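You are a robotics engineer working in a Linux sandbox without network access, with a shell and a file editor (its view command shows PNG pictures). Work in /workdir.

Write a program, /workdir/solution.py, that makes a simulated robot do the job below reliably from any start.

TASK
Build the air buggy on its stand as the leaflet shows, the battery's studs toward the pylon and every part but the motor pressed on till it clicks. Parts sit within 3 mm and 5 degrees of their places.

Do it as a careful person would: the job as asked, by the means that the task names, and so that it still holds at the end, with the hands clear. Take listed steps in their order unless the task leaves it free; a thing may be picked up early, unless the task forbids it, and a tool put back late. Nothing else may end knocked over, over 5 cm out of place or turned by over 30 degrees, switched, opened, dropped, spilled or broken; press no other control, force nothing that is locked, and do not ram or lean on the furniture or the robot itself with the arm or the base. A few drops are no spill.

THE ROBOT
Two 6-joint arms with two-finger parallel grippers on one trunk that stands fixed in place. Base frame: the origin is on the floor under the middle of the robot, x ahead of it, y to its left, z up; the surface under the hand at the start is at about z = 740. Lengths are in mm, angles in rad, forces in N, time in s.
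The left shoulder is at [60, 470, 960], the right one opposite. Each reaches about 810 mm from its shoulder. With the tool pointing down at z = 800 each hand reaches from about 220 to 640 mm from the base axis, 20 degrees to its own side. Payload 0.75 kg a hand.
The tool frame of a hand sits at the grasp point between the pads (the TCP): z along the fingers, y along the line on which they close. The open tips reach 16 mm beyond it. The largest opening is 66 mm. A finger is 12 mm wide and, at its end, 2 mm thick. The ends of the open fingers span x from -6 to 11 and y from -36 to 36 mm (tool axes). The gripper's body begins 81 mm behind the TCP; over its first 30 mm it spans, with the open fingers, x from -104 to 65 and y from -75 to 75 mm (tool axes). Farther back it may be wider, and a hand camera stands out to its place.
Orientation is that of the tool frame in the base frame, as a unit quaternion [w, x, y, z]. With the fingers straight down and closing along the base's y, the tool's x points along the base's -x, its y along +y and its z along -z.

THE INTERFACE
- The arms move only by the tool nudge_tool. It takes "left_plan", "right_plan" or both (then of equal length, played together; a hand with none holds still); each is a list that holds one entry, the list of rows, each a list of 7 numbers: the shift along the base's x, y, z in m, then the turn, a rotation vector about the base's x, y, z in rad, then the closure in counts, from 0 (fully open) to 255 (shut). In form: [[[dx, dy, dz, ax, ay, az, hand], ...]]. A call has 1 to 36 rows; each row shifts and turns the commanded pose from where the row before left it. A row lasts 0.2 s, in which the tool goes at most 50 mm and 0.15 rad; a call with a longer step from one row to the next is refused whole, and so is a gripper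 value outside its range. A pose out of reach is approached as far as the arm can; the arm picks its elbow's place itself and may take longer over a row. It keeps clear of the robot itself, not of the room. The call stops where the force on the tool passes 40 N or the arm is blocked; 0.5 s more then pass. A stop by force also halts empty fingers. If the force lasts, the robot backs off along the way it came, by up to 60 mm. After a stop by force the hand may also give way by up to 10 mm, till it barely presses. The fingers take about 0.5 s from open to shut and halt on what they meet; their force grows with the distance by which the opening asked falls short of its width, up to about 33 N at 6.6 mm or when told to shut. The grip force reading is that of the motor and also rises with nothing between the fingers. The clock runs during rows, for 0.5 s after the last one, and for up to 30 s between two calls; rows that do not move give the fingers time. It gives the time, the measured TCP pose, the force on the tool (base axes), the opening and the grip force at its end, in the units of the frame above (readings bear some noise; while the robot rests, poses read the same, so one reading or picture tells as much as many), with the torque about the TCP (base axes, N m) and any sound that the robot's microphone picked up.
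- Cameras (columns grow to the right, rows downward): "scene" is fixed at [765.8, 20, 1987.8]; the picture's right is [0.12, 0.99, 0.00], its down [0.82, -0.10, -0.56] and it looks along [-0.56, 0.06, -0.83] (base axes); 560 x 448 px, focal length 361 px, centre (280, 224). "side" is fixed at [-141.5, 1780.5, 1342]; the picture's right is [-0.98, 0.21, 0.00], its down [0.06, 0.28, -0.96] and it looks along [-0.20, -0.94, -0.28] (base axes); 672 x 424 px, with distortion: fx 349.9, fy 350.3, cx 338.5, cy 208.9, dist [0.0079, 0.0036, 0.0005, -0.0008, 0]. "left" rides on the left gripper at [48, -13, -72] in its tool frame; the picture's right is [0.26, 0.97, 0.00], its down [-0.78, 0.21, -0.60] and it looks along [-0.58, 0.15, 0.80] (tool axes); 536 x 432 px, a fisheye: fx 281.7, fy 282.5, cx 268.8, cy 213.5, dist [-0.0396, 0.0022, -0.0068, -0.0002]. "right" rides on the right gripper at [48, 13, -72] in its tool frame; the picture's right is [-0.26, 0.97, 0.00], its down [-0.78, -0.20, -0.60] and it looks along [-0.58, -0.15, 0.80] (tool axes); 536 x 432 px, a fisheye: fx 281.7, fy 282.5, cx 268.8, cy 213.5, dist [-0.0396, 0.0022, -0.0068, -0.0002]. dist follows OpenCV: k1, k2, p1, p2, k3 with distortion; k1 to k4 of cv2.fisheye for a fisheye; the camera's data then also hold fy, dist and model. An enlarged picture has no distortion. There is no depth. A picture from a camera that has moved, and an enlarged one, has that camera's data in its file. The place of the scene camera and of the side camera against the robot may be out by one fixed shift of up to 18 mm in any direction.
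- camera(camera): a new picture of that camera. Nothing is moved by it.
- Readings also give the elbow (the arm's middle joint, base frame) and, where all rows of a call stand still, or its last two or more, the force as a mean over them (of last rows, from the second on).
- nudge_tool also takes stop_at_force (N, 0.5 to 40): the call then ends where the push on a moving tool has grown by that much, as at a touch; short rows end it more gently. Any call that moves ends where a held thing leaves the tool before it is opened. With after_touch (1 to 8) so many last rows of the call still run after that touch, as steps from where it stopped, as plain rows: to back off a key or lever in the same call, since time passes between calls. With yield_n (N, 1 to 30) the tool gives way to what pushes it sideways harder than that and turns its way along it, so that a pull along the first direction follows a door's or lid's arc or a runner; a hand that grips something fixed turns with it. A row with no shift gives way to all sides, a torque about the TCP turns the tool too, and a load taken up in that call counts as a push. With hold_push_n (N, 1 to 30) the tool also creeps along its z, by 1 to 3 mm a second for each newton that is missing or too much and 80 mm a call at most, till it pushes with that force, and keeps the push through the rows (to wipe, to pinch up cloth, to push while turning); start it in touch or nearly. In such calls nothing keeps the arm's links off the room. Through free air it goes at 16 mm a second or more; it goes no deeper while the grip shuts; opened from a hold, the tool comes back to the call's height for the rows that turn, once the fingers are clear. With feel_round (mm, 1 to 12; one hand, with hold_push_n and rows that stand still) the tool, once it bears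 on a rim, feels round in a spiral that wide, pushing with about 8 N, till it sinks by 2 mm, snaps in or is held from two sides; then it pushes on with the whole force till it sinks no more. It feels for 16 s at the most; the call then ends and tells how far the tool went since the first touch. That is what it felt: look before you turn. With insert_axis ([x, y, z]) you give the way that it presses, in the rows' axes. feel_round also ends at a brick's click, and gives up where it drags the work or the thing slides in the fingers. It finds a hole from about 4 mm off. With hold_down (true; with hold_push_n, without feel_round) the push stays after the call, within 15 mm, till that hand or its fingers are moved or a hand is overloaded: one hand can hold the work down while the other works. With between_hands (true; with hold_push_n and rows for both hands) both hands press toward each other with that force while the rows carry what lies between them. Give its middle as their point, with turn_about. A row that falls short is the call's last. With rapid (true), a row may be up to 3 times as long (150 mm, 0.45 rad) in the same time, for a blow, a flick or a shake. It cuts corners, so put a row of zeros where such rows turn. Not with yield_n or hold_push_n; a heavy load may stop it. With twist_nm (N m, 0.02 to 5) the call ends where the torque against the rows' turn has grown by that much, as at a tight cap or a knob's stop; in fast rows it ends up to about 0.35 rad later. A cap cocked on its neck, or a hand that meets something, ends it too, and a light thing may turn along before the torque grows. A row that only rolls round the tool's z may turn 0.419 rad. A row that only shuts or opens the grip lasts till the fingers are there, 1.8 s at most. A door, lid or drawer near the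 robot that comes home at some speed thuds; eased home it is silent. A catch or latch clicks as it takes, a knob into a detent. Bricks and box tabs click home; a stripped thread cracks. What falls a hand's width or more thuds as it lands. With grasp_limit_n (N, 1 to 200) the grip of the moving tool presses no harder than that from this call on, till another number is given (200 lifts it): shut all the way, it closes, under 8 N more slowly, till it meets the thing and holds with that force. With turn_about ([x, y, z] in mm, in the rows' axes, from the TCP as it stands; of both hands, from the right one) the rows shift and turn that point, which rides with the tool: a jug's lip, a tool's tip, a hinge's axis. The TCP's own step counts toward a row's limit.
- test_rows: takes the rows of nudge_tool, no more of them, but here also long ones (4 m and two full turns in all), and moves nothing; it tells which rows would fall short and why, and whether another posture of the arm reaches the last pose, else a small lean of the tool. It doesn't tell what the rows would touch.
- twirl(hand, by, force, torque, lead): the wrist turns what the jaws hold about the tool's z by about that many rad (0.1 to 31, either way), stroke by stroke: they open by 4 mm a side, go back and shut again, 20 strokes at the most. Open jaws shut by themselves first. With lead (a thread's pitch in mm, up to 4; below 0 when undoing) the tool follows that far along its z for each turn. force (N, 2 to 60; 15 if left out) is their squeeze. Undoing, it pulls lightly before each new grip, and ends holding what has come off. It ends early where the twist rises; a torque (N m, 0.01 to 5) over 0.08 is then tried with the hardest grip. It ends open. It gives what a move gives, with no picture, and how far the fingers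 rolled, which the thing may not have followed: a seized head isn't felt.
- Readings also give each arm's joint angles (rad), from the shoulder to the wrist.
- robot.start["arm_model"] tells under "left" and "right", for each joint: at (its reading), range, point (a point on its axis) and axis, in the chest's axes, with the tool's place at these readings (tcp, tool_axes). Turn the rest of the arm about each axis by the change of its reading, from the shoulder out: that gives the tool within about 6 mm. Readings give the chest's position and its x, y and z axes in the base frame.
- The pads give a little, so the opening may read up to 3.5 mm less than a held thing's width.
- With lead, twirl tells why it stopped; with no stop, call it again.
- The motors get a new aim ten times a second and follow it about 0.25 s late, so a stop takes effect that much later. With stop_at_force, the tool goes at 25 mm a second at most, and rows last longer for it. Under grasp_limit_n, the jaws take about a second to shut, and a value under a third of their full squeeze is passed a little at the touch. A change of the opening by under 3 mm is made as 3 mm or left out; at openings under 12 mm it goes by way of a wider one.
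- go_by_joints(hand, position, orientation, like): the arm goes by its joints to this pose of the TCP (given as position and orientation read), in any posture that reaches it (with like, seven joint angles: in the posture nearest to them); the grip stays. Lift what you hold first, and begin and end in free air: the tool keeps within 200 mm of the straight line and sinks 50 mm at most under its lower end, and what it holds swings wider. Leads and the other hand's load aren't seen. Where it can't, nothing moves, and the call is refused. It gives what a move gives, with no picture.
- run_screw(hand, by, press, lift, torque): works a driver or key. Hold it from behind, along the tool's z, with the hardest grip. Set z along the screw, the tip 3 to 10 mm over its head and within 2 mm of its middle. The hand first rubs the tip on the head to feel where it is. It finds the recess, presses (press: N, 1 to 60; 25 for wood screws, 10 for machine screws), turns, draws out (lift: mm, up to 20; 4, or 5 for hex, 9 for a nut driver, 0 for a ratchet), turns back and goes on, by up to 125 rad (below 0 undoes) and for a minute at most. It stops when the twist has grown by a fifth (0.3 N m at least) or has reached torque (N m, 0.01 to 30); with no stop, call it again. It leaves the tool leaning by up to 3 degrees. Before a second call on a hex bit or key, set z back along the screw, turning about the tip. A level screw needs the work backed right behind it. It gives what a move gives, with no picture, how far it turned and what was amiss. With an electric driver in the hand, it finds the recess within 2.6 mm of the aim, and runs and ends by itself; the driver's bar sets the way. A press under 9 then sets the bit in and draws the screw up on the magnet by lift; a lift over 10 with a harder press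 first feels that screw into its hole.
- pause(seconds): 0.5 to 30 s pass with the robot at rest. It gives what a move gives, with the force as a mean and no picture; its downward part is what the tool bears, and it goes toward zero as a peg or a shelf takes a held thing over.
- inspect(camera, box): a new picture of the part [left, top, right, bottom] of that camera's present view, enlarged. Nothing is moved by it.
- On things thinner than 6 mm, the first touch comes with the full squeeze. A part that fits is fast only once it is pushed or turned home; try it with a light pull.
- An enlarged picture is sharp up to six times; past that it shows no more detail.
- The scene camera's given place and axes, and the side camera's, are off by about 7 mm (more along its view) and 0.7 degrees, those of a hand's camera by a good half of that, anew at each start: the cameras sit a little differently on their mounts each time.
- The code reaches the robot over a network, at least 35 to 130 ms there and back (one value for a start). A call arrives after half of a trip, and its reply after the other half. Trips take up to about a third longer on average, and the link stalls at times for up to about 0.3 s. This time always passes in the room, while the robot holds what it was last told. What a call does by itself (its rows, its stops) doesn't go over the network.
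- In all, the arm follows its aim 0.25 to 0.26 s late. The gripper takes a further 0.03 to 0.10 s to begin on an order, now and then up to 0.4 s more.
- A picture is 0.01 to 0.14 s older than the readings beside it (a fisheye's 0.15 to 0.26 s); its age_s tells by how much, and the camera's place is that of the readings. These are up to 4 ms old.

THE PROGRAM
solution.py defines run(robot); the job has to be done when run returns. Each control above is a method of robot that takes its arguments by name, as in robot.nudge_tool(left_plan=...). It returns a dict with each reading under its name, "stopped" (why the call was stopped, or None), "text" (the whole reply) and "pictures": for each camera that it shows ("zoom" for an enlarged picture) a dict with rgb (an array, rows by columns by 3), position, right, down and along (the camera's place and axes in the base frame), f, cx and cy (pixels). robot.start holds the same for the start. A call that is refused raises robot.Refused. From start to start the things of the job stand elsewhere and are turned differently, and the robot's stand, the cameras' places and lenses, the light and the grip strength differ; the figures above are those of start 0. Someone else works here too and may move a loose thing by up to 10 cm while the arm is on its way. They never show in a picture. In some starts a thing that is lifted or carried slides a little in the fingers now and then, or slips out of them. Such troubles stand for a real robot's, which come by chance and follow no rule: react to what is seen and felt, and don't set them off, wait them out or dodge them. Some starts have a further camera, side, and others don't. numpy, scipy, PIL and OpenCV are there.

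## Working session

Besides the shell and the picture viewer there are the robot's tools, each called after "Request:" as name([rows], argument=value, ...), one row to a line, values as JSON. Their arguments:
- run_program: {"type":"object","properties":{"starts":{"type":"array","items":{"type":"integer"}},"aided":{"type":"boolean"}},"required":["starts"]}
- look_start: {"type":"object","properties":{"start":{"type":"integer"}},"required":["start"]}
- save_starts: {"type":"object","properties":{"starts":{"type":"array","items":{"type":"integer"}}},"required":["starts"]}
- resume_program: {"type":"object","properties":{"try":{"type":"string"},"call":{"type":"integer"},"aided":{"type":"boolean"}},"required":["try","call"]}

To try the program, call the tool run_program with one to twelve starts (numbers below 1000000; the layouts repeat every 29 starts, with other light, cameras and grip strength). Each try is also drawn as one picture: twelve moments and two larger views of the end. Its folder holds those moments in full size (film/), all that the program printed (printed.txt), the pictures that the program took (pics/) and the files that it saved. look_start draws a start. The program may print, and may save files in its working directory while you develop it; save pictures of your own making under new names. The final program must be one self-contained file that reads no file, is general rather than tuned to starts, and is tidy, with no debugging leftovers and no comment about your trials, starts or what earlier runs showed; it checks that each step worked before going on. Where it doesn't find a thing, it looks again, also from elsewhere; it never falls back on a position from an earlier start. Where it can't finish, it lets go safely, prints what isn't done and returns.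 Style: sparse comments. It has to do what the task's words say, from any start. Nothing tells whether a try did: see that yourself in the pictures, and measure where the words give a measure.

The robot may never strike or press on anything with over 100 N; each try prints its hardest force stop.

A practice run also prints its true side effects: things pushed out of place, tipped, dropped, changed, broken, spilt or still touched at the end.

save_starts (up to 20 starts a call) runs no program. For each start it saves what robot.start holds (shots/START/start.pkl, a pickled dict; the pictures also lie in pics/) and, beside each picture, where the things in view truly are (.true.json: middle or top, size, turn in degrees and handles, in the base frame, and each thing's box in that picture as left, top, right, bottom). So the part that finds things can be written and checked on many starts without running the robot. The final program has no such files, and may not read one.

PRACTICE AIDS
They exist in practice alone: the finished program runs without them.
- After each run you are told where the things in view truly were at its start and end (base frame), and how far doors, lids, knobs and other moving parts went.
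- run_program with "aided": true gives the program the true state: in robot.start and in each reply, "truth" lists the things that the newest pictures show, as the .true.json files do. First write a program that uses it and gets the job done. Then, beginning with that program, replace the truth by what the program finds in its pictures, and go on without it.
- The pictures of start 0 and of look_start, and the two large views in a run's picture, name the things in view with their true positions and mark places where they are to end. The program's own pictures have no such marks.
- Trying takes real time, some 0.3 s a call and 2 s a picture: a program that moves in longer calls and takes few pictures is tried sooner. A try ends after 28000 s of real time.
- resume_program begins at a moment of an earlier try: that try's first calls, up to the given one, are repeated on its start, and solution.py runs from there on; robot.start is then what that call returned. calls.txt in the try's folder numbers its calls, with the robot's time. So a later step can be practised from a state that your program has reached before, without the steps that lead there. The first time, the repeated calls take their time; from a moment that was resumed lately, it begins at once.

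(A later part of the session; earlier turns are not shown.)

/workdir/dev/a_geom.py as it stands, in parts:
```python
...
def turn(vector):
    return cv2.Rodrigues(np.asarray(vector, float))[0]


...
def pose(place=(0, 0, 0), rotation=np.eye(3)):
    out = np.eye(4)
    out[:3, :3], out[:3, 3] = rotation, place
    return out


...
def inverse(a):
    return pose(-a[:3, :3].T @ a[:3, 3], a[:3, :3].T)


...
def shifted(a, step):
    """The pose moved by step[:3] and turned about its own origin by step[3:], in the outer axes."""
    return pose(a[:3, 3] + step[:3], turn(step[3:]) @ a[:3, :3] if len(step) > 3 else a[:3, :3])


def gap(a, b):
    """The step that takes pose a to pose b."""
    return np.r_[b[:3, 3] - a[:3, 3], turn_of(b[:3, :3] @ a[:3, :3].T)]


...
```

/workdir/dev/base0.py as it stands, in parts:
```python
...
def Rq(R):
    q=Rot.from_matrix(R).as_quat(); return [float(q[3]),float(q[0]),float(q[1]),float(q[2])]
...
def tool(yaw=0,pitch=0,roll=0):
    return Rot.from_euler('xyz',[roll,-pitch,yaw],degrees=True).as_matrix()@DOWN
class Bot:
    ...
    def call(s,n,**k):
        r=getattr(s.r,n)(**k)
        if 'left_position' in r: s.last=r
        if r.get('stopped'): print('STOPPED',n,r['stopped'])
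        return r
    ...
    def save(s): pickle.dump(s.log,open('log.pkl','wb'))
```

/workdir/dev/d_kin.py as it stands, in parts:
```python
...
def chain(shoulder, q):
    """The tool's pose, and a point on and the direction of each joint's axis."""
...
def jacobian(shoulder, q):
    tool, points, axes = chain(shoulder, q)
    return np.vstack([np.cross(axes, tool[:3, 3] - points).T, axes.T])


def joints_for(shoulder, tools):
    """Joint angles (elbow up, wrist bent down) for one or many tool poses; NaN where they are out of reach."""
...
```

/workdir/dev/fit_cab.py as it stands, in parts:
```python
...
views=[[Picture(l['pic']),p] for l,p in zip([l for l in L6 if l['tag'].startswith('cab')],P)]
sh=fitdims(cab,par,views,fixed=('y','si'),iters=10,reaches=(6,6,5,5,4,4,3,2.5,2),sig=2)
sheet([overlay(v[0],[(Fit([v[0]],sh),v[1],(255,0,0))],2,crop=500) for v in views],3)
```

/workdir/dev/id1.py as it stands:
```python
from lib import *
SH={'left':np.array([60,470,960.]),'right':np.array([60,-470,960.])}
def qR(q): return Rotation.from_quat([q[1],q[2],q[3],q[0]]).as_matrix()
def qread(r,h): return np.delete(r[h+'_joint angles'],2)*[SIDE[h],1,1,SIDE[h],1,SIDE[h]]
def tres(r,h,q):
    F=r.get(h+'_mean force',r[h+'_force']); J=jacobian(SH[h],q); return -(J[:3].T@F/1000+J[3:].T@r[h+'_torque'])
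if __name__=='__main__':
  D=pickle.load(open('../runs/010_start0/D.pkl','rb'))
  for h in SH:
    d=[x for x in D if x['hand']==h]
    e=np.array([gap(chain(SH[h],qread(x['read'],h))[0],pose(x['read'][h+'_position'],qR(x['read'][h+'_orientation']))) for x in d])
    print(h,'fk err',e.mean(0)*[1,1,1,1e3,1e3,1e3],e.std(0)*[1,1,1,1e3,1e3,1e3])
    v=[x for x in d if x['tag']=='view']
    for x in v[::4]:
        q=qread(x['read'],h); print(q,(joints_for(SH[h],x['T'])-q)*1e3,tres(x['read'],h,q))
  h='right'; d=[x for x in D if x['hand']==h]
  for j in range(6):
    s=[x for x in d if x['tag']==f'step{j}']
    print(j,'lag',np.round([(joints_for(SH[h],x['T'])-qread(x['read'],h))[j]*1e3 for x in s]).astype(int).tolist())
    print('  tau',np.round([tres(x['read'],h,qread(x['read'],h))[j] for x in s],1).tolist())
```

View /workdir/pics/a.png

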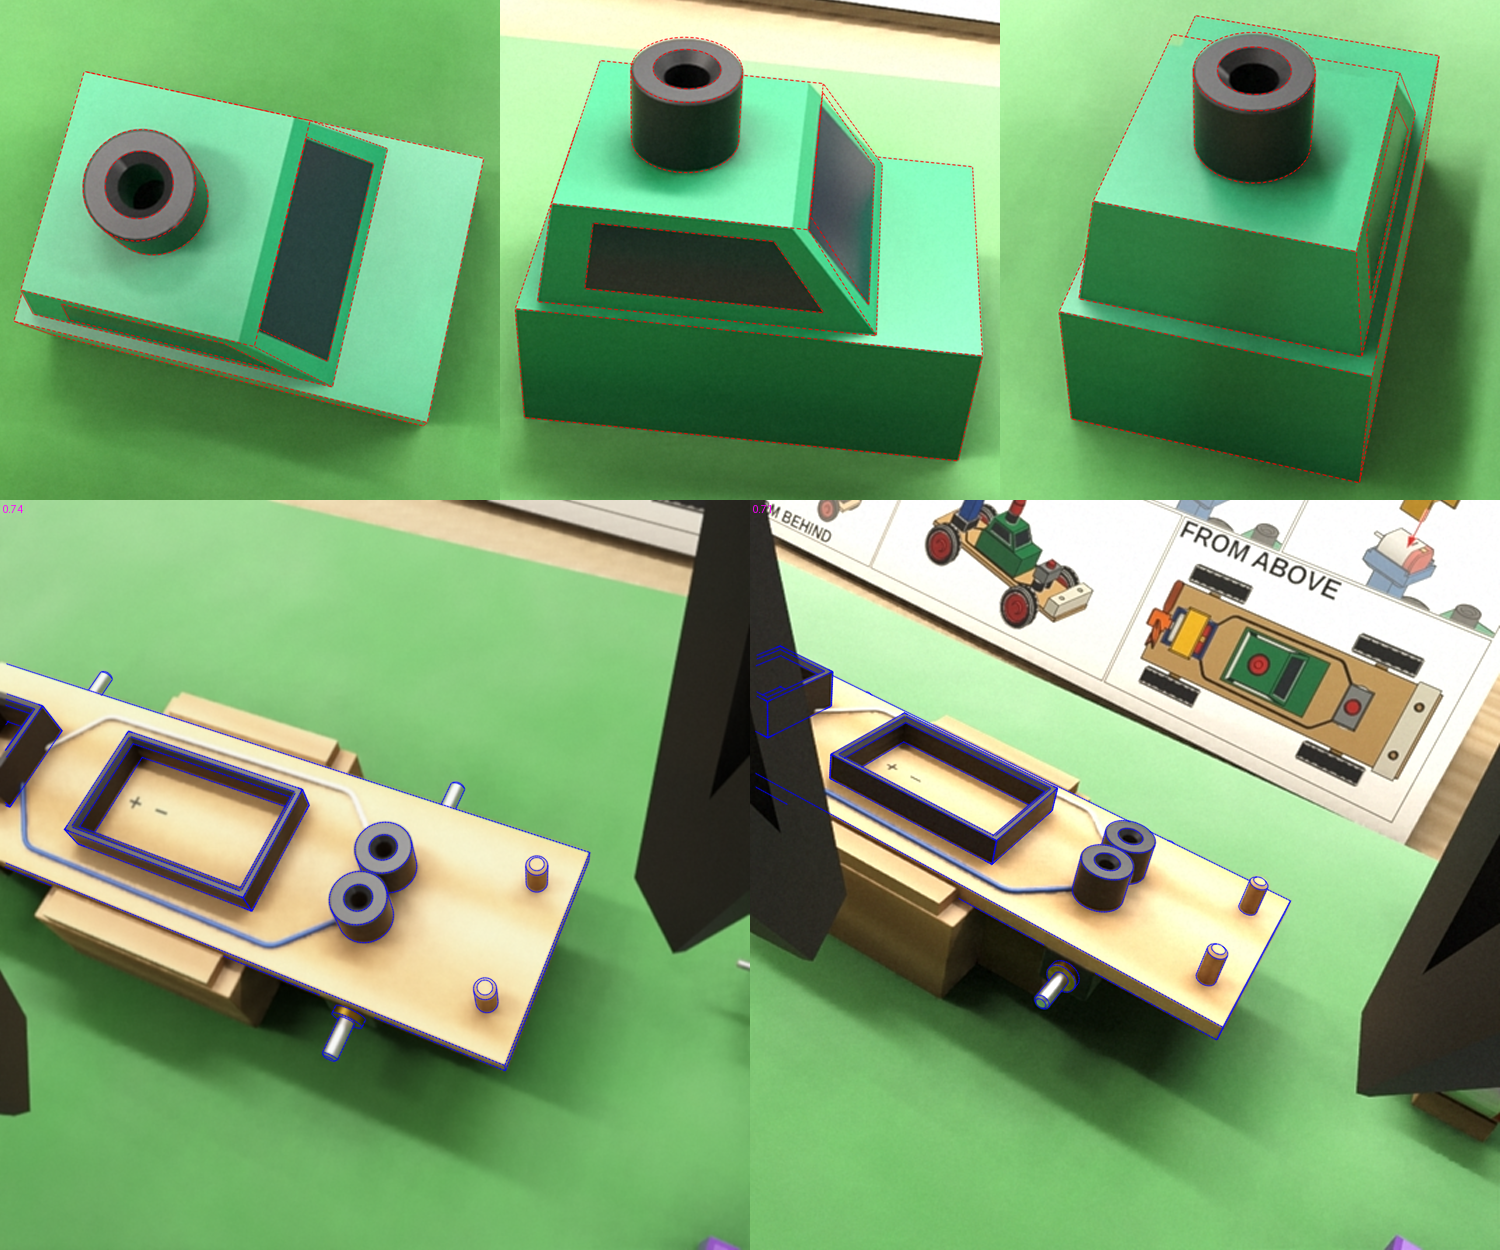

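```bash
cd /workdir/dev && sed -i 's/a2=-5.5/a2=-4/; s/reaches=(6,6,5,5,4,4,3,2.5,2)/reaches=(3,3,3,2.5,2)/;s/b1=27.5/b1=27/; s/wa1=-3/wa1=-2/' fit_cab.py && python fit_cab.py && cat > id4.py <<'EOF'
from id1 import *
from scipy.optimize import least_squares
F=pickle.load(open('camfits.pkl','rb'))
def grav(h,q):
    T,P,A=chain(SH[h],q)
    e,w=P[2],P[3]; u=P[1]
    ms=[(.79,u+(e-u)*.7,2),(.73,e+(w-e)*.55,3),(.12,w+T[:3,2]*45,5),(.65,w+T[:3,2]*105,6)]
    tau=np.zeros(6)
    for m,c,n in ms: tau[:n]+=(np.cross(c-P[:n],-Z*m*9.81e-3)*A[:n]).sum(1)
    return tau
if __name__=='__main__':
 for h in SH:
    d=[f for f in F if f['hand']==h]
    Q=np.array([qread(f['read'],h) for f in d]); G=np.array([grav(h,q) for q in Q]); QC=np.array([joints_for(SH[h],f['T']) for f in d])
    TR=[pose(f['read'][h+'_position'],qR(f['read'][h+'_orientation'])) for f in d]; M0=inverse(TR[0])@d[0]['cam']
    J=[jacobian(SH[h],q) for q in Q]
    def res(x,use):
        out=[]
        for f,q,g,qc,T,j in zip(d,Q,G,QC,TR,J):
            dq=x[12:18]*use[0]+x[18:24]*g*use[1]+x[24:30]*np.tanh(g/.05)*use[2]+x[30:36]*(qc-q)*use[3]
            cam=shifted(T,gap(chain(SH[h],q)[0],chain(SH[h],q+dq)[0]))@M0@pose(x[:3],turn(x[3:6]))
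            out.append(gap(shifted(pose([430,25,797]),x[6:12]*use[4]),cam@f['at']))
        return np.array(out)
    for use in ((0,0,0,0,0),(1,0,0,0,0),(1,0,0,0,1),(1,1,0,0,1),(1,1,1,0,1),(1,1,1,1,1)):
        pri=np.r_[[.2]*3,[30]*3,[1]*3,[300,300,100],[15]*6,[15]*6,[30]*6,[1]*6]*.5
        s=least_squares(lambda x:np.r_[(res(x,use)*[1,1,1,200,200,200]).ravel(),x*pri],np.zeros(36)); r=res(s.x,use)
        print(h,use,r.std(0)*[1,1,1,57,57,57],np.abs(r).max(0)[:3])
        if use[1]: print('    mount',s.x[:6]*[1,1,1,57,57,57],'ch',s.x[6:12]*[1,1,1,57,57,57],'\n    off',s.x[12:18]*1e3,'flex',s.x[18:24]*1e3,'\n    lash',s.x[24:30]*1e3,'lag',s.x[30:36])
    print('sag fit',[np.polyfit(G[:,j],(Q-QC)[:,j],1)*1e3 for j in range(1,6)],G.std(0),G.mean(0))
EOF
python id4.py
```

```text
[0.85 0.94 0.89]
x=18.67(0.03), h=21.01(0.10), x1=17.07(0.05), a1=-16.04(0.06), b1=27.08(0.08), x2=15.07(0.04), a2=-4.06(0.08), b2=25.08(0.07), h2=36.05(0.13), sy=11.01(0.09), sr=6.94(0.03), sh=47.12(0.15), so=4.21(0.05), fx0=14.00(0.17), fx1=12.99(0.16), fz0=22.84(0.14), fz1=33.85(0.15), wa0=-9.01(0.30), wa1=-1.99(0.29), wb0=21.04(0.25), wb1=20.03(0.25), wz0=23.91(0.14), wz1=33.91(0.16)
left (0, 0, 0, 0, 0) [2.03 1.76 1.01 0.43 0.35 0.29] [3.7  9.41 2.04]
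left (1, 0, 0, 0, 0) [0.35 0.42 0.27 0.09 0.15 0.07] [0.89 1.09 0.66]
left (1, 0, 0, 0, 1) [0.14 0.16 0.15 0.06 0.13 0.04] [0.29 0.33 0.3 ]
left (1, 1, 0, 0, 1) [0.15 0.15 0.15 0.06 0.12 0.04] [0.29 0.33 0.31]
    mount [-0.75  3.21 -4.74  0.21 -0.29  0.42] ch [ 1.2  -1.24 -0.19  0.1  -0.01 -0.42] 
    off [ -9.54  -0.63  -2.28   8.25 -23.54   7.81] flex [ 0.    0.13  0.41  3.59 -0.07  0.  ] 
    lash [0. 0. 0. 0. 0. 0.] lag [0. 0. 0. 0. 0. 0.]
left (1, 1, 1, 0, 1) [0.15 0.15 0.16 0.06 0.12 0.04] [0.3  0.35 0.32]
    mount [-0.74  3.22 -4.75  0.21 -0.3   0.44] ch [ 1.18 -1.22 -0.19  0.1  -0.01 -0.42] 
    off [ -9.56  -0.48  -1.97   8.25 -23.54   7.47] flex [ 0.    0.12  0.49  5.51 -0.31 -0.  ] 
    lash [-0.   -0.12 -0.49 -0.37  0.    0.  ] lag [0. 0. 0. 0. 0. 0.]
left (1, 1, 1, 1, 1) [0.14 0.15 0.15 0.06 0.12 0.04] [0.3  0.38 0.3 ]
    mount [-0.74  3.14 -4.59  0.21 -0.3   0.44] ch [ 1.12 -1.14 -0.1   0.13 -0.   -0.41] 
    off [ -9.74  -1.41  -0.64   8.39 -22.86   7.36] flex [-0.    0.22 -0.06  6.88  0.35  0.  ] 
    lash [-0.   -0.35 -0.16 -0.5   0.02  0.  ] lag [ 0.04 -0.   -0.02 -0.01 -0.04 -0.09]
sag fit [array([-0.84, 30.84]), array([ 21.54, -79.56]), array([23.82,  0.68]), array([-7.89,  8.99]), array([-1.33e+17, -1.16e+00])] [0.   0.62 0.14 0.14 0.13 0.  ] [ 0.    8.09  3.4  -0.06  0.06  0.  ]
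right (0, 0, 0, 0, 0) [2.83 3.76 5.05 1.09 0.85 0.68] [ 6.84 11.45  9.26]
right (1, 0, 0, 0, 0) [0.18 0.24 0.21 0.08 0.16 0.07] [0.48 0.5  0.53]
right (1, 0, 0, 0, 1) [0.14 0.14 0.19 0.08 0.15 0.06] [0.29 0.31 0.52]
right (1, 1, 0, 0, 1) [0.14 0.13 0.19 0.07 0.15 0.06] [0.29 0.31 0.52]
    mount [-2.6  -1.08  1.3   0.34 -0.64  0.23] ch [ 0.26  0.2   0.02 -0.09 -0.06  0.31] 
    off [ 24.83   0.48  -5.88 -53.96 -15.07  23.87] flex [-0.   -0.04  0.97  2.89  0.3   0.  ] 
    lash [0. 0. 0. 0. 0. 0.] lag [0. 0. 0. 0. 0. 0.]
right (1, 1, 1, 0, 1) [0.15 0.13 0.2  0.08 0.15 0.06] [0.34 0.34 0.53]
    mount [-2.59 -1.09  1.31  0.34 -0.64  0.24] ch [ 0.28  0.22  0.03 -0.09 -0.06  0.31] 
    off [ 24.83   0.52  -5.13 -53.89 -15.17  23.81] flex [ 0.   -0.07  1.13  5.52 -0.2  -0.  ] 
    lash [-0.    0.13 -1.28 -0.55  0.12  0.  ] lag [0. 0. 0. 0. 0. 0.]
right (1, 1, 1, 1, 1) [0.15 0.12 0.19 0.07 0.15 0.06] [0.31 0.24 0.49]
    mount [-2.6  -1.11  1.31  0.34 -0.63  0.23] ch [ 0.22  0.13  0.05 -0.1  -0.06  0.31] 
    off [ 24.86   0.16  -6.48 -54.11 -15.07  24.16] flex [-0.   -0.07  1.72  5.87 -0.21 -0.  ] 
    lash [ 0.    0.04 -1.62 -0.41 -0.08  0.  ] lag [ 0.04 -0.01 -0.02  0.06 -0.05  0.08]
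sag fit [array([-5.14, 55.07]), array([  7.04, -13.35]), array([16.77,  0.03]), array([25.14, -3.44]), array([-4.64e+16,  5.97e-01])] [0.   0.76 0.15 0.16 0.12 0.  ] [ 0.    8.05  3.41 -0.01  0.11  0.  ]
```

```bash
cd /workdir/dev
cat > id5.py <<'EOF'
from id4 import *
D=pickle.load(open('../runs/010_start0/D.pkl','rb'))
for h in SH:
    d=[x for x in D if x['hand']==h and x['tag']=='go']
    QC=np.array([joints_for(SH[h],x['T']) for x in d]); Q=np.array([qread(x['read'],h) for x in d]); G=np.array([grav(h,q) for q in Q])
    dq=np.diff(Q,axis=0); lag=(QC-Q)[1:]; G=G[1:]
    for j in range(6):
        m=np.abs(dq[:,j])>.02; s=np.sign(dq[m,j]); g=G[m,j]
        A=np.c_[np.ones(m.sum()),s,g-g.mean(),s*(np.abs(g)-np.abs(g).mean())]; c=np.linalg.lstsq(A,lag[m,j]*1e3,rcond=1e-6)[0]; r=lag[m,j]*1e3-A@c
        print(h,j,m.sum(),'gmean %.2f sd %.2f'%(g.mean(),g.std()),c,'res %.2f'%r.std())
h='right'; d=[x for x in D if x['hand']==h]
for j in range(6):
    s=[x for x in d if x['tag']==f'step{j}']; q0=joints_for(SH[h],s[0]['T'])
    print(j,'cmd',np.round([(joints_for(SH[h],x['T'])-q0)[j]*1e3 for x in s]).astype(int).tolist())
    print('    q',np.round([(qread(x['read'],h)-q0)[j]*1e3 for x in s]).astype(int).tolist())
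print(d[5]['read'])
EOF
python id5.py
```

```text
left 0 28 gmean 0.00 sd 0.00 [2.1  2.49 0.   0.  ] res 1.72
left 1 27 gmean 7.93 sd 1.07 [-28.61  14.14  -3.76   0.71] res 2.70
left 2 42 gmean 3.40 sd 0.14 [  6.4    5.25 -12.86  10.19] res 5.10
left 3 28 gmean -0.06 sd 0.14 [  0.26   2.18 -12.43   7.47] res 1.76
left 4 41 gmean 0.05 sd 0.14 [-7.77  2.8   6.56 -3.88] res 3.76
left 5 35 gmean -0.00 sd 0.00 [2.43 3.56 0.   0.  ] res 4.44
right 0 41 gmean 0.00 sd 0.00 [0.94 1.56 0.   0.  ] res 1.33
right 1 59 gmean 7.58 sd 1.10 [-17.93  14.    -2.12   1.01] res 2.35
right 2 78 gmean 3.31 sd 0.22 [-11.91   5.8   -5.25   1.32] res 4.46
right 3 43 gmean -0.05 sd 0.18 [ 0.08  2.86 -6.17  6.  ] res 2.26
right 4 76 gmean 0.04 sd 0.13 [ 1.25  3.05 -5.02 -1.15] res 3.59
right 5 52 gmean -0.00 sd 0.00 [ 0.38  2.31 -0.    0.  ] res 4.12
0 cmd [0, 3, 6, 9, 12, 15, 12, 9, 6, 3, 0, -3, -6, -9, -12, -15, -18, -21, -18, -15, -12, -9, -6, -3]
    q [1, 1, 2, 6, 8, 11, 11, 11, 6, 4, 1, -1, -5, -6, -12, -13, -17, -19, -19, -19, -17, -12, -10, -6]
1 cmd [0, 5, 10, 15, 20, 25, 20, 15, 10, 5, 0, -5, -10, -15, -20, -25, -30, -35, -30, -25, -20, -15, -10, -5]
    q [14, 14, 14, 19, 24, 26, 26, 26, 26, 26, 26, 24, 24, 17, 10, 10, 3, -2, -2, -4, -4, -4, -4, -4]
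2 cmd [0, 5, 10, 15, 20, 25, 20, 15, 10, 5, 0, -5, -10, -15, -20, -25, -30, -35, -30, -25, -20, -15, -10, -5]
    q [16, 24, 29, 33, 38, 49, 40, 40, 35, 19, 21, 21, 16, 7, 2, 0, -11, -12, -11, -11, -9, 0, 3, 14]
3 cmd [0, 6, 12, 18, 24, 30, 24, 18, 12, 6, 0, -6, -12, -18, -24, -30, -36, -42, -36, -30, -24, -18, -12, -6]
    q [-6, 6, 6, 17, 17, 29, 27, 20, 20, 10, 3, 1, -8, -15, -18, -29, -29, -36, -36, -30, -27, -22, -18, -9]
4 cmd [0, 6, 12, 18, 24, 30, 24, 18, 12, 6, 0, -6, -12, -18, -24, -30, -36, -42, -36, -30, -24, -18, -12, -6]
    q [-7, -5, -2, 17, 17, 19, 23, 19, 17, 12, 2, -4, -7, -16, -19, -26, -33, -40, -44, -40, -28, -28, -14, -14]
5 cmd [0, 10, 20, 30, 40, 50, 40, 30, 20, 10, 0, -10, -20, -30, -40, -50, -60, -70, -60, -50, -40, -30, -20, -10]
    q [-6, 11, 18, 29, 32, 48, 41, 37, 25, 18, 6, -8, -17, -22, -38, -41, -55, -66, -59, -55, -38, -34, -19, -15]
{'stopped': None, 'time_s': 32.0, 'left_position': [298.2, 300.1, 994.4], 'left_orientation': [-0.009, -0.001, 1.0, 0.006], 'left_force': [1.1, -1.0, -1.1], 'left_mean force': [1.0, -0.73, -0.29], 'left_torque': [0.0, 0.02, -0.02], 'left_grip_width': 65.9, 'left_grasp_force': 0.0, 'left_joint angles': [0.618, -0.178, 0.0, 1.99, 0.002, 1.351, 0.618], 'left_elbow': [65.0, 467.0, 1266.0], 'right_position': [384.5, -71.9, 931.4], 'right_orientation': [-0.102, -0.344, 0.929, 0.09], 'right_force': [-3.4, -3.7, -0.1], 'right_mean force': [-4.15, -3.96, -0.62], 'right_torque': [0.03, -0.08, -0.04], 'right_grip_width': 65.9, 'right_grasp_force': 0.1, 'right_joint angles': [0.791, 0.677, 0.0, 1.002, 0.25, 1.574, 0.068], 'right_elbow': [225.1, -303.1, 1156.0], 'chest position': [-0.0, 0.2, 960.0], 'chest axes': [[1.0, 0.0, 0.0], [0.0, 1.0, 0.0], [0.0, 0.0, 1.0]]}
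```

```bash
cd /workdir/dev && cat > id6.py <<'EOF'
from id4 import *
D=pickle.load(open('../runs/010_start0/D.pkl','rb'))
h='right'; d=[x for x in D if x['hand']==h]
for j in (5,2):
    s=[x for x in d if x['tag']==f'step{j}']; q0=joints_for(SH[h],s[0]['T'])
    for x in s[:14]:
        r=x['read']; print(j,np.round((joints_for(SH[h],x['T'])-q0)[j]*1e3),np.round((qread(r,h)-q0)*1e3).astype(int),r[h+'_position'],r[h+'_mean force'],r[h+'_torque'],r['time_s'])
for x in d:
    if x['tag']=='creep': r=x['read']; print(np.round((qread(r,h)-joints_for(SH[h],x['T']))*1e3).astype(int),r[h+'_position'],r[h+'_mean force'])
for a,b in list(zip(d,d[1:]))[:40]:
    if b['tag']=='view': print(np.round((qread(b['read'],h)-qread(a['read'],h))*1e3).astype(int),end=' ')
EOF
python id6.py; sed -n 200,203p ../runs/010_start0/calls.txt | cut -c1-300
```

```text
5 0.0 [ 0 10 21  0 -3 -6] [397.0, -54.3, 888.7] [-1.89, -2.41, -0.96] [0.07, -0.11, 0.0] 535.1
5 10.0 [ 0 10 19 -2 -3 11] [397.2, -54.5, 888.8] [-2.26, -2.72, -1.24] [0.15, -0.03, -0.01] 536.5
5 20.0 [ 0 10 22 -2 -8 18] [397.6, -54.4, 888.2] [3.02, 4.05, 0.66] [-0.1, 0.09, -0.04] 537.8
5 30.0 [ 0 10 21  0 -6 29] [397.6, -54.3, 888.6] [0.78, 0.9, -0.1] [-0.11, 0.07, -0.01] 539.2
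5 40.0 [ 0 10 15  0  1 32] [397.3, -54.5, 890.0] [-3.75, -4.72, -1.03] [0.03, -0.14, 0.0] 540.7
5 50.0 [ 0 10 21  0 -8 48] [397.6, -53.9, 888.9] [3.17, 4.14, 0.89] [-0.11, 0.12, 0.04] 542.1
5 40.0 [ 0 10 15  0  1 41] [397.3, -54.3, 890.2] [-3.32, -3.88, -0.66] [0.04, -0.11, -0.02] 543.4
5 30.0 [ 0 10 15 -2  1 37] [397.7, -54.5, 890.2] [-1.17, -1.7, -0.04] [-0.07, 0.08, -0.04] 544.8
5 20.0 [ 0 10 15 -2  1 25] [397.7, -54.3, 890.3] [-0.5, -0.76, 0.04] [0.08, 0.0, -0.03] 546.1
5 10.0 [ 0 10 14 -2  2 18] [397.6, -54.3, 890.6] [-3.4, -4.51, -0.71] [0.07, -0.1, 0.0] 547.5
5 0.0 [ 0 10 14 -2 -1  6] [397.8, -53.8, 890.4] [1.66, 1.75, 1.15] [-0.05, 0.09, -0.03] 548.8
5 -10.0 [ 0 10 14  0 -1 -8] [397.8, -53.8, 890.4] [-1.15, -1.83, -0.43] [0.04, -0.12, -0.04] 550.2
5 -20.0 [  0  10  14   0  -1 -17] [397.8, -53.8, 890.4] [-1.78, -1.74, -0.1] [0.06, -0.14, 0.02] 551.5
5 -30.0 [  0  12  14   0   1 -22] [397.7, -53.9, 890.4] [-2.69, -2.91, -0.49] [0.08, -0.12, 0.0] 552.9
2 0.0 [-2  3 16  0 -5  4] [398.0, -54.2, 892.7] [-2.01, -2.83, 0.47] [0.06, 0.01, -0.02] 437.2
2 5.0 [-2  3 24  0 -8  4] [396.8, -55.4, 890.1] [-1.07, -1.35, 0.73] [0.16, -0.04, 0.01] 438.6
2 10.0 [-2  3 29  0 -8  4] [395.9, -56.6, 888.1] [-0.42, -0.61, 0.36] [0.11, -0.02, -0.03] 440.0
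2 15.0 [-2  3 33  0 -8  4] [395.4, -57.1, 887.2] [1.36, 1.63, 1.37] [-0.04, 0.08, -0.03] 441.3
2 20.0 [-2  3 38  0 -8  4] [394.7, -57.9, 885.6] [1.14, 0.94, 1.06] [0.01, 0.04, 0.03] 442.7
2 25.0 [ -2   3  49   0 -10   4] [392.8, -60.3, 882.4] [1.92, 1.91, 1.23] [0.04, -0.05, -0.01] 444.1
2 20.0 [-2  5 40  0 -1  4] [393.5, -59.5, 885.0] [-4.32, -5.44, -0.65] [0.08, -0.11, -0.03] 445.5
2 15.0 [ -2   5  40   0 -10   4] [394.5, -58.3, 885.0] [0.87, 1.12, 0.51] [-0.12, 0.09, 0.0] 446.8
2 10.0 [-2  5 35  0 -6  4] [394.5, -57.9, 886.1] [-3.58, -4.3, -1.03] [0.11, -0.13, -0.02] 448.2
2 5.0 [-2  6 19  0  2  4] [395.9, -56.1, 889.6] [-4.34, -5.62, -0.73] [0.09, -0.11, 0.01] 449.6
2 0.0 [-2  6 21  0 -8  4] [396.8, -54.8, 889.0] [2.11, 2.39, 0.88] [-0.08, 0.07, -0.03] 450.9
2 -5.0 [ 0  6 21  0 -6  4] [396.6, -55.0, 889.0] [-2.33, -3.04, -1.02] [0.09, -0.04, -0.05] 452.3
2 -10.0 [ 0  6 16  0 -5  4] [397.1, -54.5, 890.1] [-2.55, -3.56, -0.6] [-0.01, 0.02, 0.02] 453.6
2 -15.0 [ 0  6  7  0 -3  4] [398.5, -53.1, 892.8] [-3.61, -4.55, -1.22] [0.08, -0.1, 0.01] 455.0
[ 0 12 17  0 -1 -5] [397.1, -54.4, 889.2] [-2.07, -2.55, -0.75]
[ 0 12 17  0 -1 -5] [397.2, -54.4, 889.4] [-1.77, -2.14, -0.59]
[ 0 12 17  0 -1 -5] [397.2, -54.3, 889.5] [-1.53, -1.8, -0.37]
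[ 0 12 15  0 -1 -5] [397.4, -54.0, 889.3] [-1.21, -1.38, -0.31]
[ 0 12 15  0  1 -5] [397.5, -54.0, 889.3] [-1.28, -1.11, -0.24]
[ 0 12 15  0  1 -5] [397.5, -53.9, 889.5] [-1.9, -2.38, -0.41]
[0 0 0 0 0 0] [0 0 0 0 1 0] [0 2 2 0 0 0] [ 0 -2  0  0  0  0] [0 0 0 0 0 0] [0 0 2 0 0 0] [0 0 2 2 0 0] [ 0  0  2  0 -2  0] [ 0  0  1  0 -2  0] [ 0 -2  0  0  0  0] [ 0 -2  2  0  0  0] [0 0 0 2 0 0] [0 0 0 0 0 0] 200 460.4 s nudge_tool
201 461.8 s nudge_tool
202 463.1 s nudge_tool
203 464.5 s nudge_tool
```

```bash
cd /workdir/dev && cat > t5.py <<'EOF'
def run(robot):
    b=Bot(robot); D=[]; rng=np.random.default_rng(1)
    SH={'left':np.array([60,470,960.]),'right':np.array([60,-470,960.])}
    cmd={}; h='right'
    def rec(tag): D.append(dict(tag=tag,hand=h,T=cmd[h].copy(),read={k:v for k,v in b.last.items() if k not in('pictures','text')}))
    def rows(Ts,tag,**k):
        R=[]
        for T in Ts:
            g=gap(cmd[h],T); g[np.abs(g)<1e-9]=0; R.append([*map(float,g[:3]/1000),*map(float,g[3:]),0]); cmd[h]=T
        while R: b.call('nudge_tool',**{h+'_plan':[R[:36]]},**k); R=R[36:]
        rec(tag)
    def line(T,n,tag,still=0):
        T0=cmd[h]; g=gap(T0,T); rows([shifted(T0,g*(i+1)/n) for i in range(n)]+[T]*still,tag)
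    H=pose([420,-40,900],tool(20,20))
    b.call('go_by_joints',hand=h,position=list(H[:3,3]),orientation=Rq(H[:3,:3])); cmd[h]=H; rec('start')
    A=np.array
    for k in range(6): rows([H]*3,'zero')
    for k in range(6): rows([shifted(H,A([0,0,-.01*(k+1)]))]*3,'tiny')
    for n in (2,6,20):
        for k in range(6): line(shifted(H,A([0,0,25.])),3,'up'); line(H,n,f'down{n}')
    for k in range(14): line(shifted(H,A([0,0,-.5*(k+1)])),1,'step.5')
    for k in range(10): line(shifted(H,A([0,0,-7-2.*(k+1)])),4,'step2')
    line(H,3,'x'); q0=joints_for(SH[h],H)
    for k in range(8):
        line(shifted(H,rng.normal(size=3)*12),3,'away'); line(H,3,'back')
        amp=A([6,22,10,7,7,7])*1e-3
        rows([chain(SH[h],q0+amp*(1-i/16)*(-1)**i)[0] for i in range(17) for _ in range(2)],'dither')
    for k in range(14): line(shifted(H,A([-.3*(k+1),.25*(k+1),0])),1,'side')
    for k in range(5):
        b.call('go_by_joints',hand=h,position=list(H[:3,3]+[0,0,25]),orientation=Rq(H[:3,:3])); b.call('go_by_joints',hand=h,position=list(H[:3,3]),orientation=Rq(H[:3,:3])); cmd[h]=H; rec('joints')
    pickle.dump(D,open('D.pkl','wb'))
EOF
cat a_geom.py d_kin.py base0.py t5.py > ../solution.py
```

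```text
(no output)
```

Request:
run_program(starts=[0])

```text
start 0: the program ran to its end; ended at 202 s after 122 calls; force stops 0; side effects: none; picture: runs/011_start0/film.png
truly, at the start (base frame, mm): buggy motor middle [450.0, -130.0, 780.0], turned 0.0 degrees; buggy wheel middle [335.0, 277.0, 786.0], turned -90.0 degrees; buggy wheel middle [335.0, 201.0, 786.0], turned -90.0 degrees; buggy wheel middle [397.0, 277.0, 786.0], turned -90.0 degrees; buggy wheel middle [397.0, 201.0, 786.0], turned -90.0 degrees; motor pylon middle [520.0, -140.0, 791.0], turned -90.0 degrees; motor clamp middle [450.0, -215.0, 773.0], turned -90.0 degrees; buggy propeller middle [520.0, -220.0, 785.0], turned -90.0 degrees; purple block battery middle [375.0, -145.0, 774.0], turned -90.0 degrees; buggy cab middle [500.0, 240.0, 788.0], turned -90.0 degrees; roof beacon middle [385.0, -225.0, 783.0], turned -90.0 degrees; buggy switch middle [315.0, -140.0, 780.0], turned -90.0 degrees; buggy bumper middle [320.0, -215.0, 772.0], turned 0.0 degrees; front right axle middle [398.0, -33.0, 787.0], turned to 0.0 degrees (shut 0.0, open 360.0); buggy chassis middle [430.0, 18.0, 795.0], turned -90.0 degrees; rear right axle middle [398.0, 83.0, 787.0], turned to 0.0 degrees (shut 0.0, open 360.0)
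truly, at the end (base frame, mm): buggy motor middle [450.0, -130.0, 780.0], turned 0.0 degrees; buggy wheel middle [335.0, 277.0, 786.0], turned -90.0 degrees; buggy wheel middle [335.0, 201.0, 786.0], turned -90.0 degrees; buggy wheel middle [397.0, 277.0, 786.0], turned -90.0 degrees; buggy wheel middle [397.0, 201.0, 786.0], turned -90.0 degrees; motor pylon middle [520.0, -140.0, 791.0], turned -90.0 degrees; motor clamp middle [450.0, -215.0, 773.0], turned -90.0 degrees; buggy propeller middle [520.0, -220.0, 785.0], turned -90.0 degrees; purple block battery middle [375.0, -145.0, 774.0], turned -90.0 degrees; buggy cab middle [500.0, 240.0, 788.0], turned -90.0 degrees; roof beacon middle [385.0, -225.0, 783.0], turned -90.0 degrees; buggy switch middle [315.0, -140.0, 780.0], turned -90.0 degrees; buggy bumper middle [320.0, -215.0, 772.0], turned 0.0 degrees; front right axle middle [398.0, -33.0, 787.0], turned to 0.0 degrees (shut 0.0, open 360.0); buggy chassis middle [430.0, 18.0, 795.0], turned -90.0 degrees; air buggy board middle [425.0, 25.0, 768.0], turned -90.0 degrees
truly, parts that move: front right axle turns from 0 (shut) to 360 (open) degrees: 0 at the start, 0 to 0 on the way, 0 at the end; rear right axle turns from 0 (shut) to 360 (open) degrees: 0 at the start, 0 to 0 on the way, 0 at the end
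```

```bash
cd /workdir/dev && cat > id7.py <<'EOF'
from id4 import *
import itertools
D=pickle.load(open('../runs/011_start0/D.pkl','rb')); h='right'
for tag in dict.fromkeys(x['tag'] for x in D):
    if tag in('up','away','x'): continue
    s=[x for x in D if x['tag']==tag]; print(tag)
    E=np.array([np.array(x['read'][h+'_position'])-x['T'][:3,3] for x in s]); 
    for k in range(3): print('   ',np.round(E[:,k],1).tolist())
    if tag in('zero','tiny','down6','dither'): print('   ',[np.round((qread(x['read'],h)-joints_for(SH[h],x['T']))*1e3).astype(int).tolist() for x in s])
EOF
python id7.py
```

```text
start
    [-3.3]
    [-4.3]
    [-8.7]
zero
    [-2.9, -2.8, -2.7, -2.6, -2.5, -2.4]
    [-3.9, -3.8, -4.0, -3.9, -3.7, -3.6]
    [-8.7, -8.6, -8.3, -8.2, -8.2, -8.2]
    [[-1, 9, 9, 6, 7, 2], [-1, 9, 9, 4, 7, 2], [-1, 9, 9, 4, 7, 2], [-1, 9, 7, 4, 7, 2], [-1, 11, 7, 4, 7, 2], [-1, 11, 7, 4, 7, 2]]
tiny
    [-2.4, -2.3, -2.3, -2.2, -2.2, -2.1]
    [-3.5, -3.3, -3.2, -3.1, -3.1, -3.0]
    [-8.2, -8.4, -8.5, -8.5, -8.5, -8.5]
    [[-1, 11, 7, 4, 7, 2], [-1, 11, 5, 4, 7, 2], [-1, 11, 5, 4, 7, 2], [-1, 11, 5, 4, 7, 2], [-1, 12, 5, 4, 7, 2], [-1, 12, 5, 4, 5, 2]]
down2
    [-1.1, -0.8, -1.4, -1.7, -1.3, -1.1]
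    [-1.2, -0.9, -1.8, -2.2, -1.5, -1.1]
    [-5.2, -4.8, -6.2, -6.8, -6.1, -5.1]
down6
    [-1.4, -1.7, -0.6, -1.4, -1.0, -1.3]
    [-1.5, -1.8, -0.9, -1.6, -1.1, -1.4]
    [-6.3, -6.1, -5.6, -7.2, -5.7, -6.8]
    [[-1, 9, 2, 4, 5, -2], [-1, 9, 3, 4, 3, -2], [-1, 11, -2, 4, 5, -2], [-1, 11, 3, 4, 1, 0], [-1, 11, 0, 4, 3, -4], [-1, 11, 3, 4, 1, -2]]
down20
    [-1.6, -1.3, -1.5, -1.5, -1.5, -1.5]
    [-1.8, -1.5, -1.6, -1.9, -1.6, -1.7]
    [-6.5, -5.6, -5.1, -5.0, -3.5, -2.9]
step.5
    [-1.4, -1.5, -1.8, -1.8, -1.7, -1.6, -1.6, -1.6, -1.4, -1.4, -1.5, -1.6, -1.6, -1.1]
    [-1.6, -1.6, -2.0, -2.0, -1.9, -1.7, -1.6, -1.6, -1.4, -1.4, -1.2, -1.2, -1.3, -1.0]
    [-2.9, -2.6, -2.8, -3.0, -2.7, -2.3, -2.4, -2.1, -1.9, -1.6, -1.4, -1.2, -0.9, -1.3]
step2
    [-1.3, -1.5, -1.3, -1.5, -1.8, -1.6, -1.8, -1.9, -1.8, -1.5]
    [-0.9, -1.6, -1.3, -1.2, -1.6, -1.6, -2.0, -1.9, -1.8, -1.7]
    [-0.6, -1.5, -0.9, -0.6, -1.5, -1.7, -1.8, -0.9, -1.7, -1.1]
back
    [-3.5, -3.1, -2.7, -0.6, -4.2, -1.2, -4.5, -3.7]
    [-2.5, -2.3, -1.1, -2.7, -3.5, -1.9, -2.6, -1.4]
    [-18.9, -10.0, -8.5, -9.2, -13.0, -11.6, -8.8, -15.8]
dither
    [-2.7, -2.3, -2.6, -2.8, -3.1, -3.2, -2.9, -2.9]
    [-3.1, -2.7, -3.6, -2.6, -2.5, -3.4, -2.3, -2.3]
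    [-11.6, -10.9, -12.0, -10.5, -11.1, -13.0, -9.3, -11.7]
    [[0, 19, 2, 4, 10, -5], [0, 18, 2, 2, 10, -4], [0, 21, 0, 1, 14, 0], [2, 19, -2, 1, 15, -2], [2, 21, -2, 4, 15, -4], [0, 23, 0, 2, 15, -4], [2, 18, -4, 1, 17, 2], [2, 21, -2, 1, 14, -2]]
side
    [-2.6, -2.3, -2.8, -2.5, -2.8, -2.5, -2.4, -2.1, -2.1, -2.2, -2.1, -2.1, -2.0, -1.7]
    [-2.6, -2.9, -2.5, -2.8, -2.6, -2.8, -3.0, -3.2, -3.2, -3.2, -3.2, -3.3, -3.2, -3.5]
    [-11.7, -11.6, -11.7, -11.6, -11.5, -11.4, -11.3, -11.3, -11.3, -11.4, -11.4, -11.3, -11.1, -11.0]
joints
    [-2.3, -1.9, -2.7, -2.2, -2.4]
    [-1.6, -1.7, -0.8, -0.6, -1.1]
    [-7.8, -7.3, -6.6, -5.7, -6.8]
```

```bash
cd /workdir/dev && cat > id8.py <<'EOF'
from id4 import *
D=pickle.load(open('../runs/010_start0/D.pkl','rb'))
for h in SH:
    d=[x for x in D if x['hand']==h and x['tag'] in('go','view')]
    QC=np.array([joints_for(SH[h],x['T']) for x in d]); Q=np.array([qread(x['read'],h) for x in d]); G=np.array([grav(h,q) for q in Q]); Tq=np.array([tres(x['read'],h,q) for x,q in zip(d,Q)])
    dq=np.diff(Q,axis=0,prepend=Q[:1]); lag=(QC-Q)
    for j in range(6):
        g=G[:,j]; A=np.c_[np.ones(len(g)),Tq[:,j],g-g.mean()]; c=np.linalg.lstsq(A,lag[:,j]*1e3,rcond=1e-6)[0]; r=lag[:,j]*1e3-A@c
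        m=np.abs(dq[:,j])>.02; s=np.sign(dq[m,j]); t=Tq[m,j]
        print(h,j,'lag=',c,'res %.2f'%r.std(),'kp %.0f'%(1e3/c[1]),'corr %.2f'%np.corrcoef(Tq[:,j],lag[:,j])[0,1],'tau+ %.2f(%.2f) tau- %.2f(%.2f)'%(t[s>0].mean(),t[s>0].std(),t[s<0].mean(),t[s<0].std()))
D=pickle.load(open('../runs/007_start0/D.pkl','rb')); h='right'
for x in D[12:60:3]:
    r=x['read']; q=qread(r,h)
    print(x['tag'],np.round((joints_for(SH[h],pose(x['p'],x['R']))-q)*1e3).astype(int),tres(r,h,q),r.get(h+'_mean force'))
EOF
python id8.py
```

```text
left 0 lag= [ 1.92 -1.72  0.  ] res 2.76 kp -580 corr -0.18 tau+ 0.03(0.33) tau- 0.09(0.38)
left 1 lag= [-25.69  -0.     2.02] res 12.74 kp -1845145 corr -0.02 tau+ -0.95(0.25) tau- 0.06(0.28)
left 2 lag= [  5.7    2.98 -16.17] res 6.61 kp 336 corr 0.60 tau+ 1.55(0.50) tau- -1.92(0.61)
left 3 lag= [  0.69   3.65 -24.37] res 2.27 kp 274 corr 0.00 tau+ 0.02(0.08) tau- -0.00(0.07)
left 4 lag= [-7.97 -0.97  6.53] res 4.76 kp -1027 corr -0.23 tau+ -0.71(1.42) tau- 0.90(0.65)
left 5 lag= [2.04 3.58 0.  ] res 5.40 kp 279 corr 0.02 tau+ 0.02(0.02) tau- -0.00(0.03)
right 0 lag= [1.15 1.44 0.  ] res 1.74 kp 695 corr 0.21 tau+ 0.00(0.26) tau- -0.07(0.37)
right 1 lag= [-14.85   7.89   3.45] res 10.98 kp 127 corr 0.42 tau+ 0.01(0.71) tau- -0.45(0.43)
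right 2 lag= [-11.93   4.22  -4.17] res 5.19 kp 237 corr 0.70 tau+ 1.02(0.50) tau- -1.06(0.73)
right 3 lag= [ -0.11   3.98 -15.55] res 3.29 kp 251 corr 0.13 tau+ 0.00(0.08) tau- -0.01(0.07)
right 4 lag= [  1.08  -1.56 -14.75] res 4.52 kp -640 corr -0.32 tau+ -0.50(0.93) tau- 0.36(0.71)
right 5 lag= [-0.36  8.51  0.  ] res 4.16 kp 117 corr 0.05 tau+ -0.00(0.03) tau- 0.00(0.03)
press [ 0 -8 -1 -2 -5  2] [0.03 0.9  0.6  0.06 0.05 0.04] [0.53, 0.59, 1.69]
press [  0 -11   1  -2  -7   2] [ 0.03  0.62  0.16  0.02 -0.2  -0.01] [-0.15, -0.32, 1.56]
press [  2   0   4  -2 -14   4] [ 0.07  4.93  1.1  -0.02 -1.24  0.01] [-2.56, -4.31, 11.62]
press [  2  17   3  -2 -18   6] [-0.03  9.28  2.61 -0.03 -1.81  0.11] [-3.97, -6.52, 20.98]
drag [-14  23   5  -3 -13   4] [-0.87  9.88  1.74 -0.36 -2.66  0.06] [-8.25, -10.08, 23.28]
drag [12 11 28 -2  4  0] [ 0.66 10.18  7.7   0.09  2.04 -0.03] [6.49, 7.89, 15.95]
drag [ 0 20  7  0 -8  2] [ 0.08  9.35  2.61  0.04 -1.64  0.06] [-4.3, -7.26, 20.73]
drag [ 12  23   2   0 -13  12] [ 0.83  9.62  1.8   0.23 -2.53  0.07] [-5.26, -11.45, 22.3]
drag [-10  12  27  -2   5  -6] [-0.62 10.18  7.78 -0.24  2.09 -0.01] [4.44, 9.23, 16.03]
up [  0 -38 -11  -3   2   2] [ 0.11 -1.24 -0.26 -0.01  0.44 -0.03] [0.87, 1.09, -2.99]
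chassis [ 2 -9  1 -3 -6  0] [ 0.03  0.96  0.51  0.   -0.06 -0.  ] [0.27, 0.21, 1.88]
chassis [ 2 -9 -1 -2 -5  0] [ 0.02  0.8   0.38 -0.03 -0.08 -0.03] [0.01, 0.05, 1.58]
chassis [ 2 -9 -1 -2 -5  0] [ 0.04  0.92  0.31  0.04 -0.24  0.05] [-0.17, -0.44, 2.04]
chassis [  3 -10   2  -2  -9   2] [ 0.18  0.98  0.03  0.07 -0.55  0.01] [-0.89, -1.51, 2.62]
chassis [  7   3   5   0 -22   7] [ 0.64  6.77  1.37  0.16 -1.97  0.06] [-5.27, -7.73, 15.1]
grip [  2 -39  -2  -2  -6   3] [ 0.03 -1.22 -0.6  -0.01  0.12  0.02] [-0.01, -0.14, -2.41]
```

View /workdir/start0/pics/000_side.png

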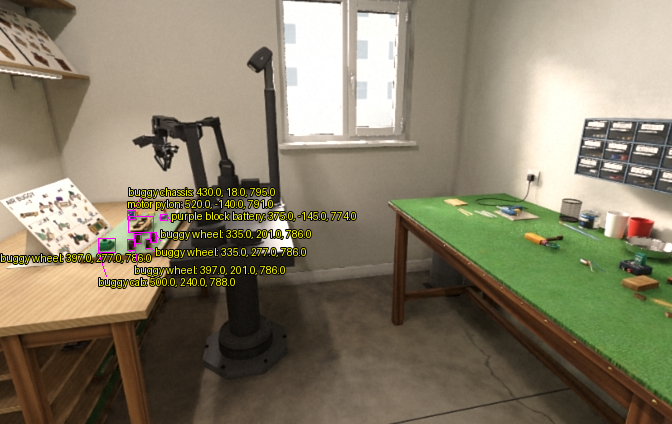

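```bash
cd /workdir && python - <<'EOF'
import pickle,numpy as np
from PIL import Image,ImageDraw
ims=[]
for s in (1,2,3,5,7,8,9,11,12,14,17,20,22,26,29,30):
    d=pickle.load(open(f'shots/{s}/start.pkl','rb'))
    h='right' if s%2 else 'left'
    im=Image.fromarray(d['pictures'][h]['rgb']).rotate(180).crop((68,40,468,340)); ImageDraw.Draw(im).text((3,3),f'{s} {h}',fill=(255,0,255)); ims.append(im)
M=Image.new('RGB',(1600,1200))
for k,i in enumerate(ims): M.paste(i,((k%4)*400,(k//4)*300))
M.save('pics/a.png')
p=d['pictures']['right']; print({k:v for k,v in p.items() if k!='rgb'}); print(d.keys())
P=np.array([[*pickle.load(open(f'shots/{s}/start.pkl','rb'))['left_position'],*pickle.load(open(f'shots/{s}/start.pkl','rb'))['right_position']] for s in range(32)]); print(P.min(0),P.max(0))
EOF
```

```text
{'position': array([ 348.5, -240.2, 1105.5]), 'right': array([ 0.2531,  0.9674, -0.0094]), 'down': array([ 0.784 , -0.1994,  0.5879]), 'along': array([ 0.5668, -0.1561, -0.809 ]), 'f': 281.7, 'cx': 268.8, 'cy': 213.5, 'fy': 282.5, 'dist': array([-0.0396,  0.0022, -0.0068, -0.0002]), 'model': 'fisheye', 'age_s': 0.229}
dict_keys(['stopped', 'text', 'time_s', 'left_position', 'left_orientation', 'left_force', 'left_torque', 'left_grip_width', 'left_grasp_force', 'left_joint angles', 'left_elbow', 'right_position', 'right_orientation', 'right_force', 'right_torque', 'right_grip_width', 'right_grasp_force', 'right_joint angles', 'right_elbow', 'chest position', 'chest axes', 'pictures', 'arm_model'])
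[ 264.4    7.5  995.9  273.5 -412.1  997.9] [ 405.4  235.2 1101.   457.6  -86.9 1126. ]
```

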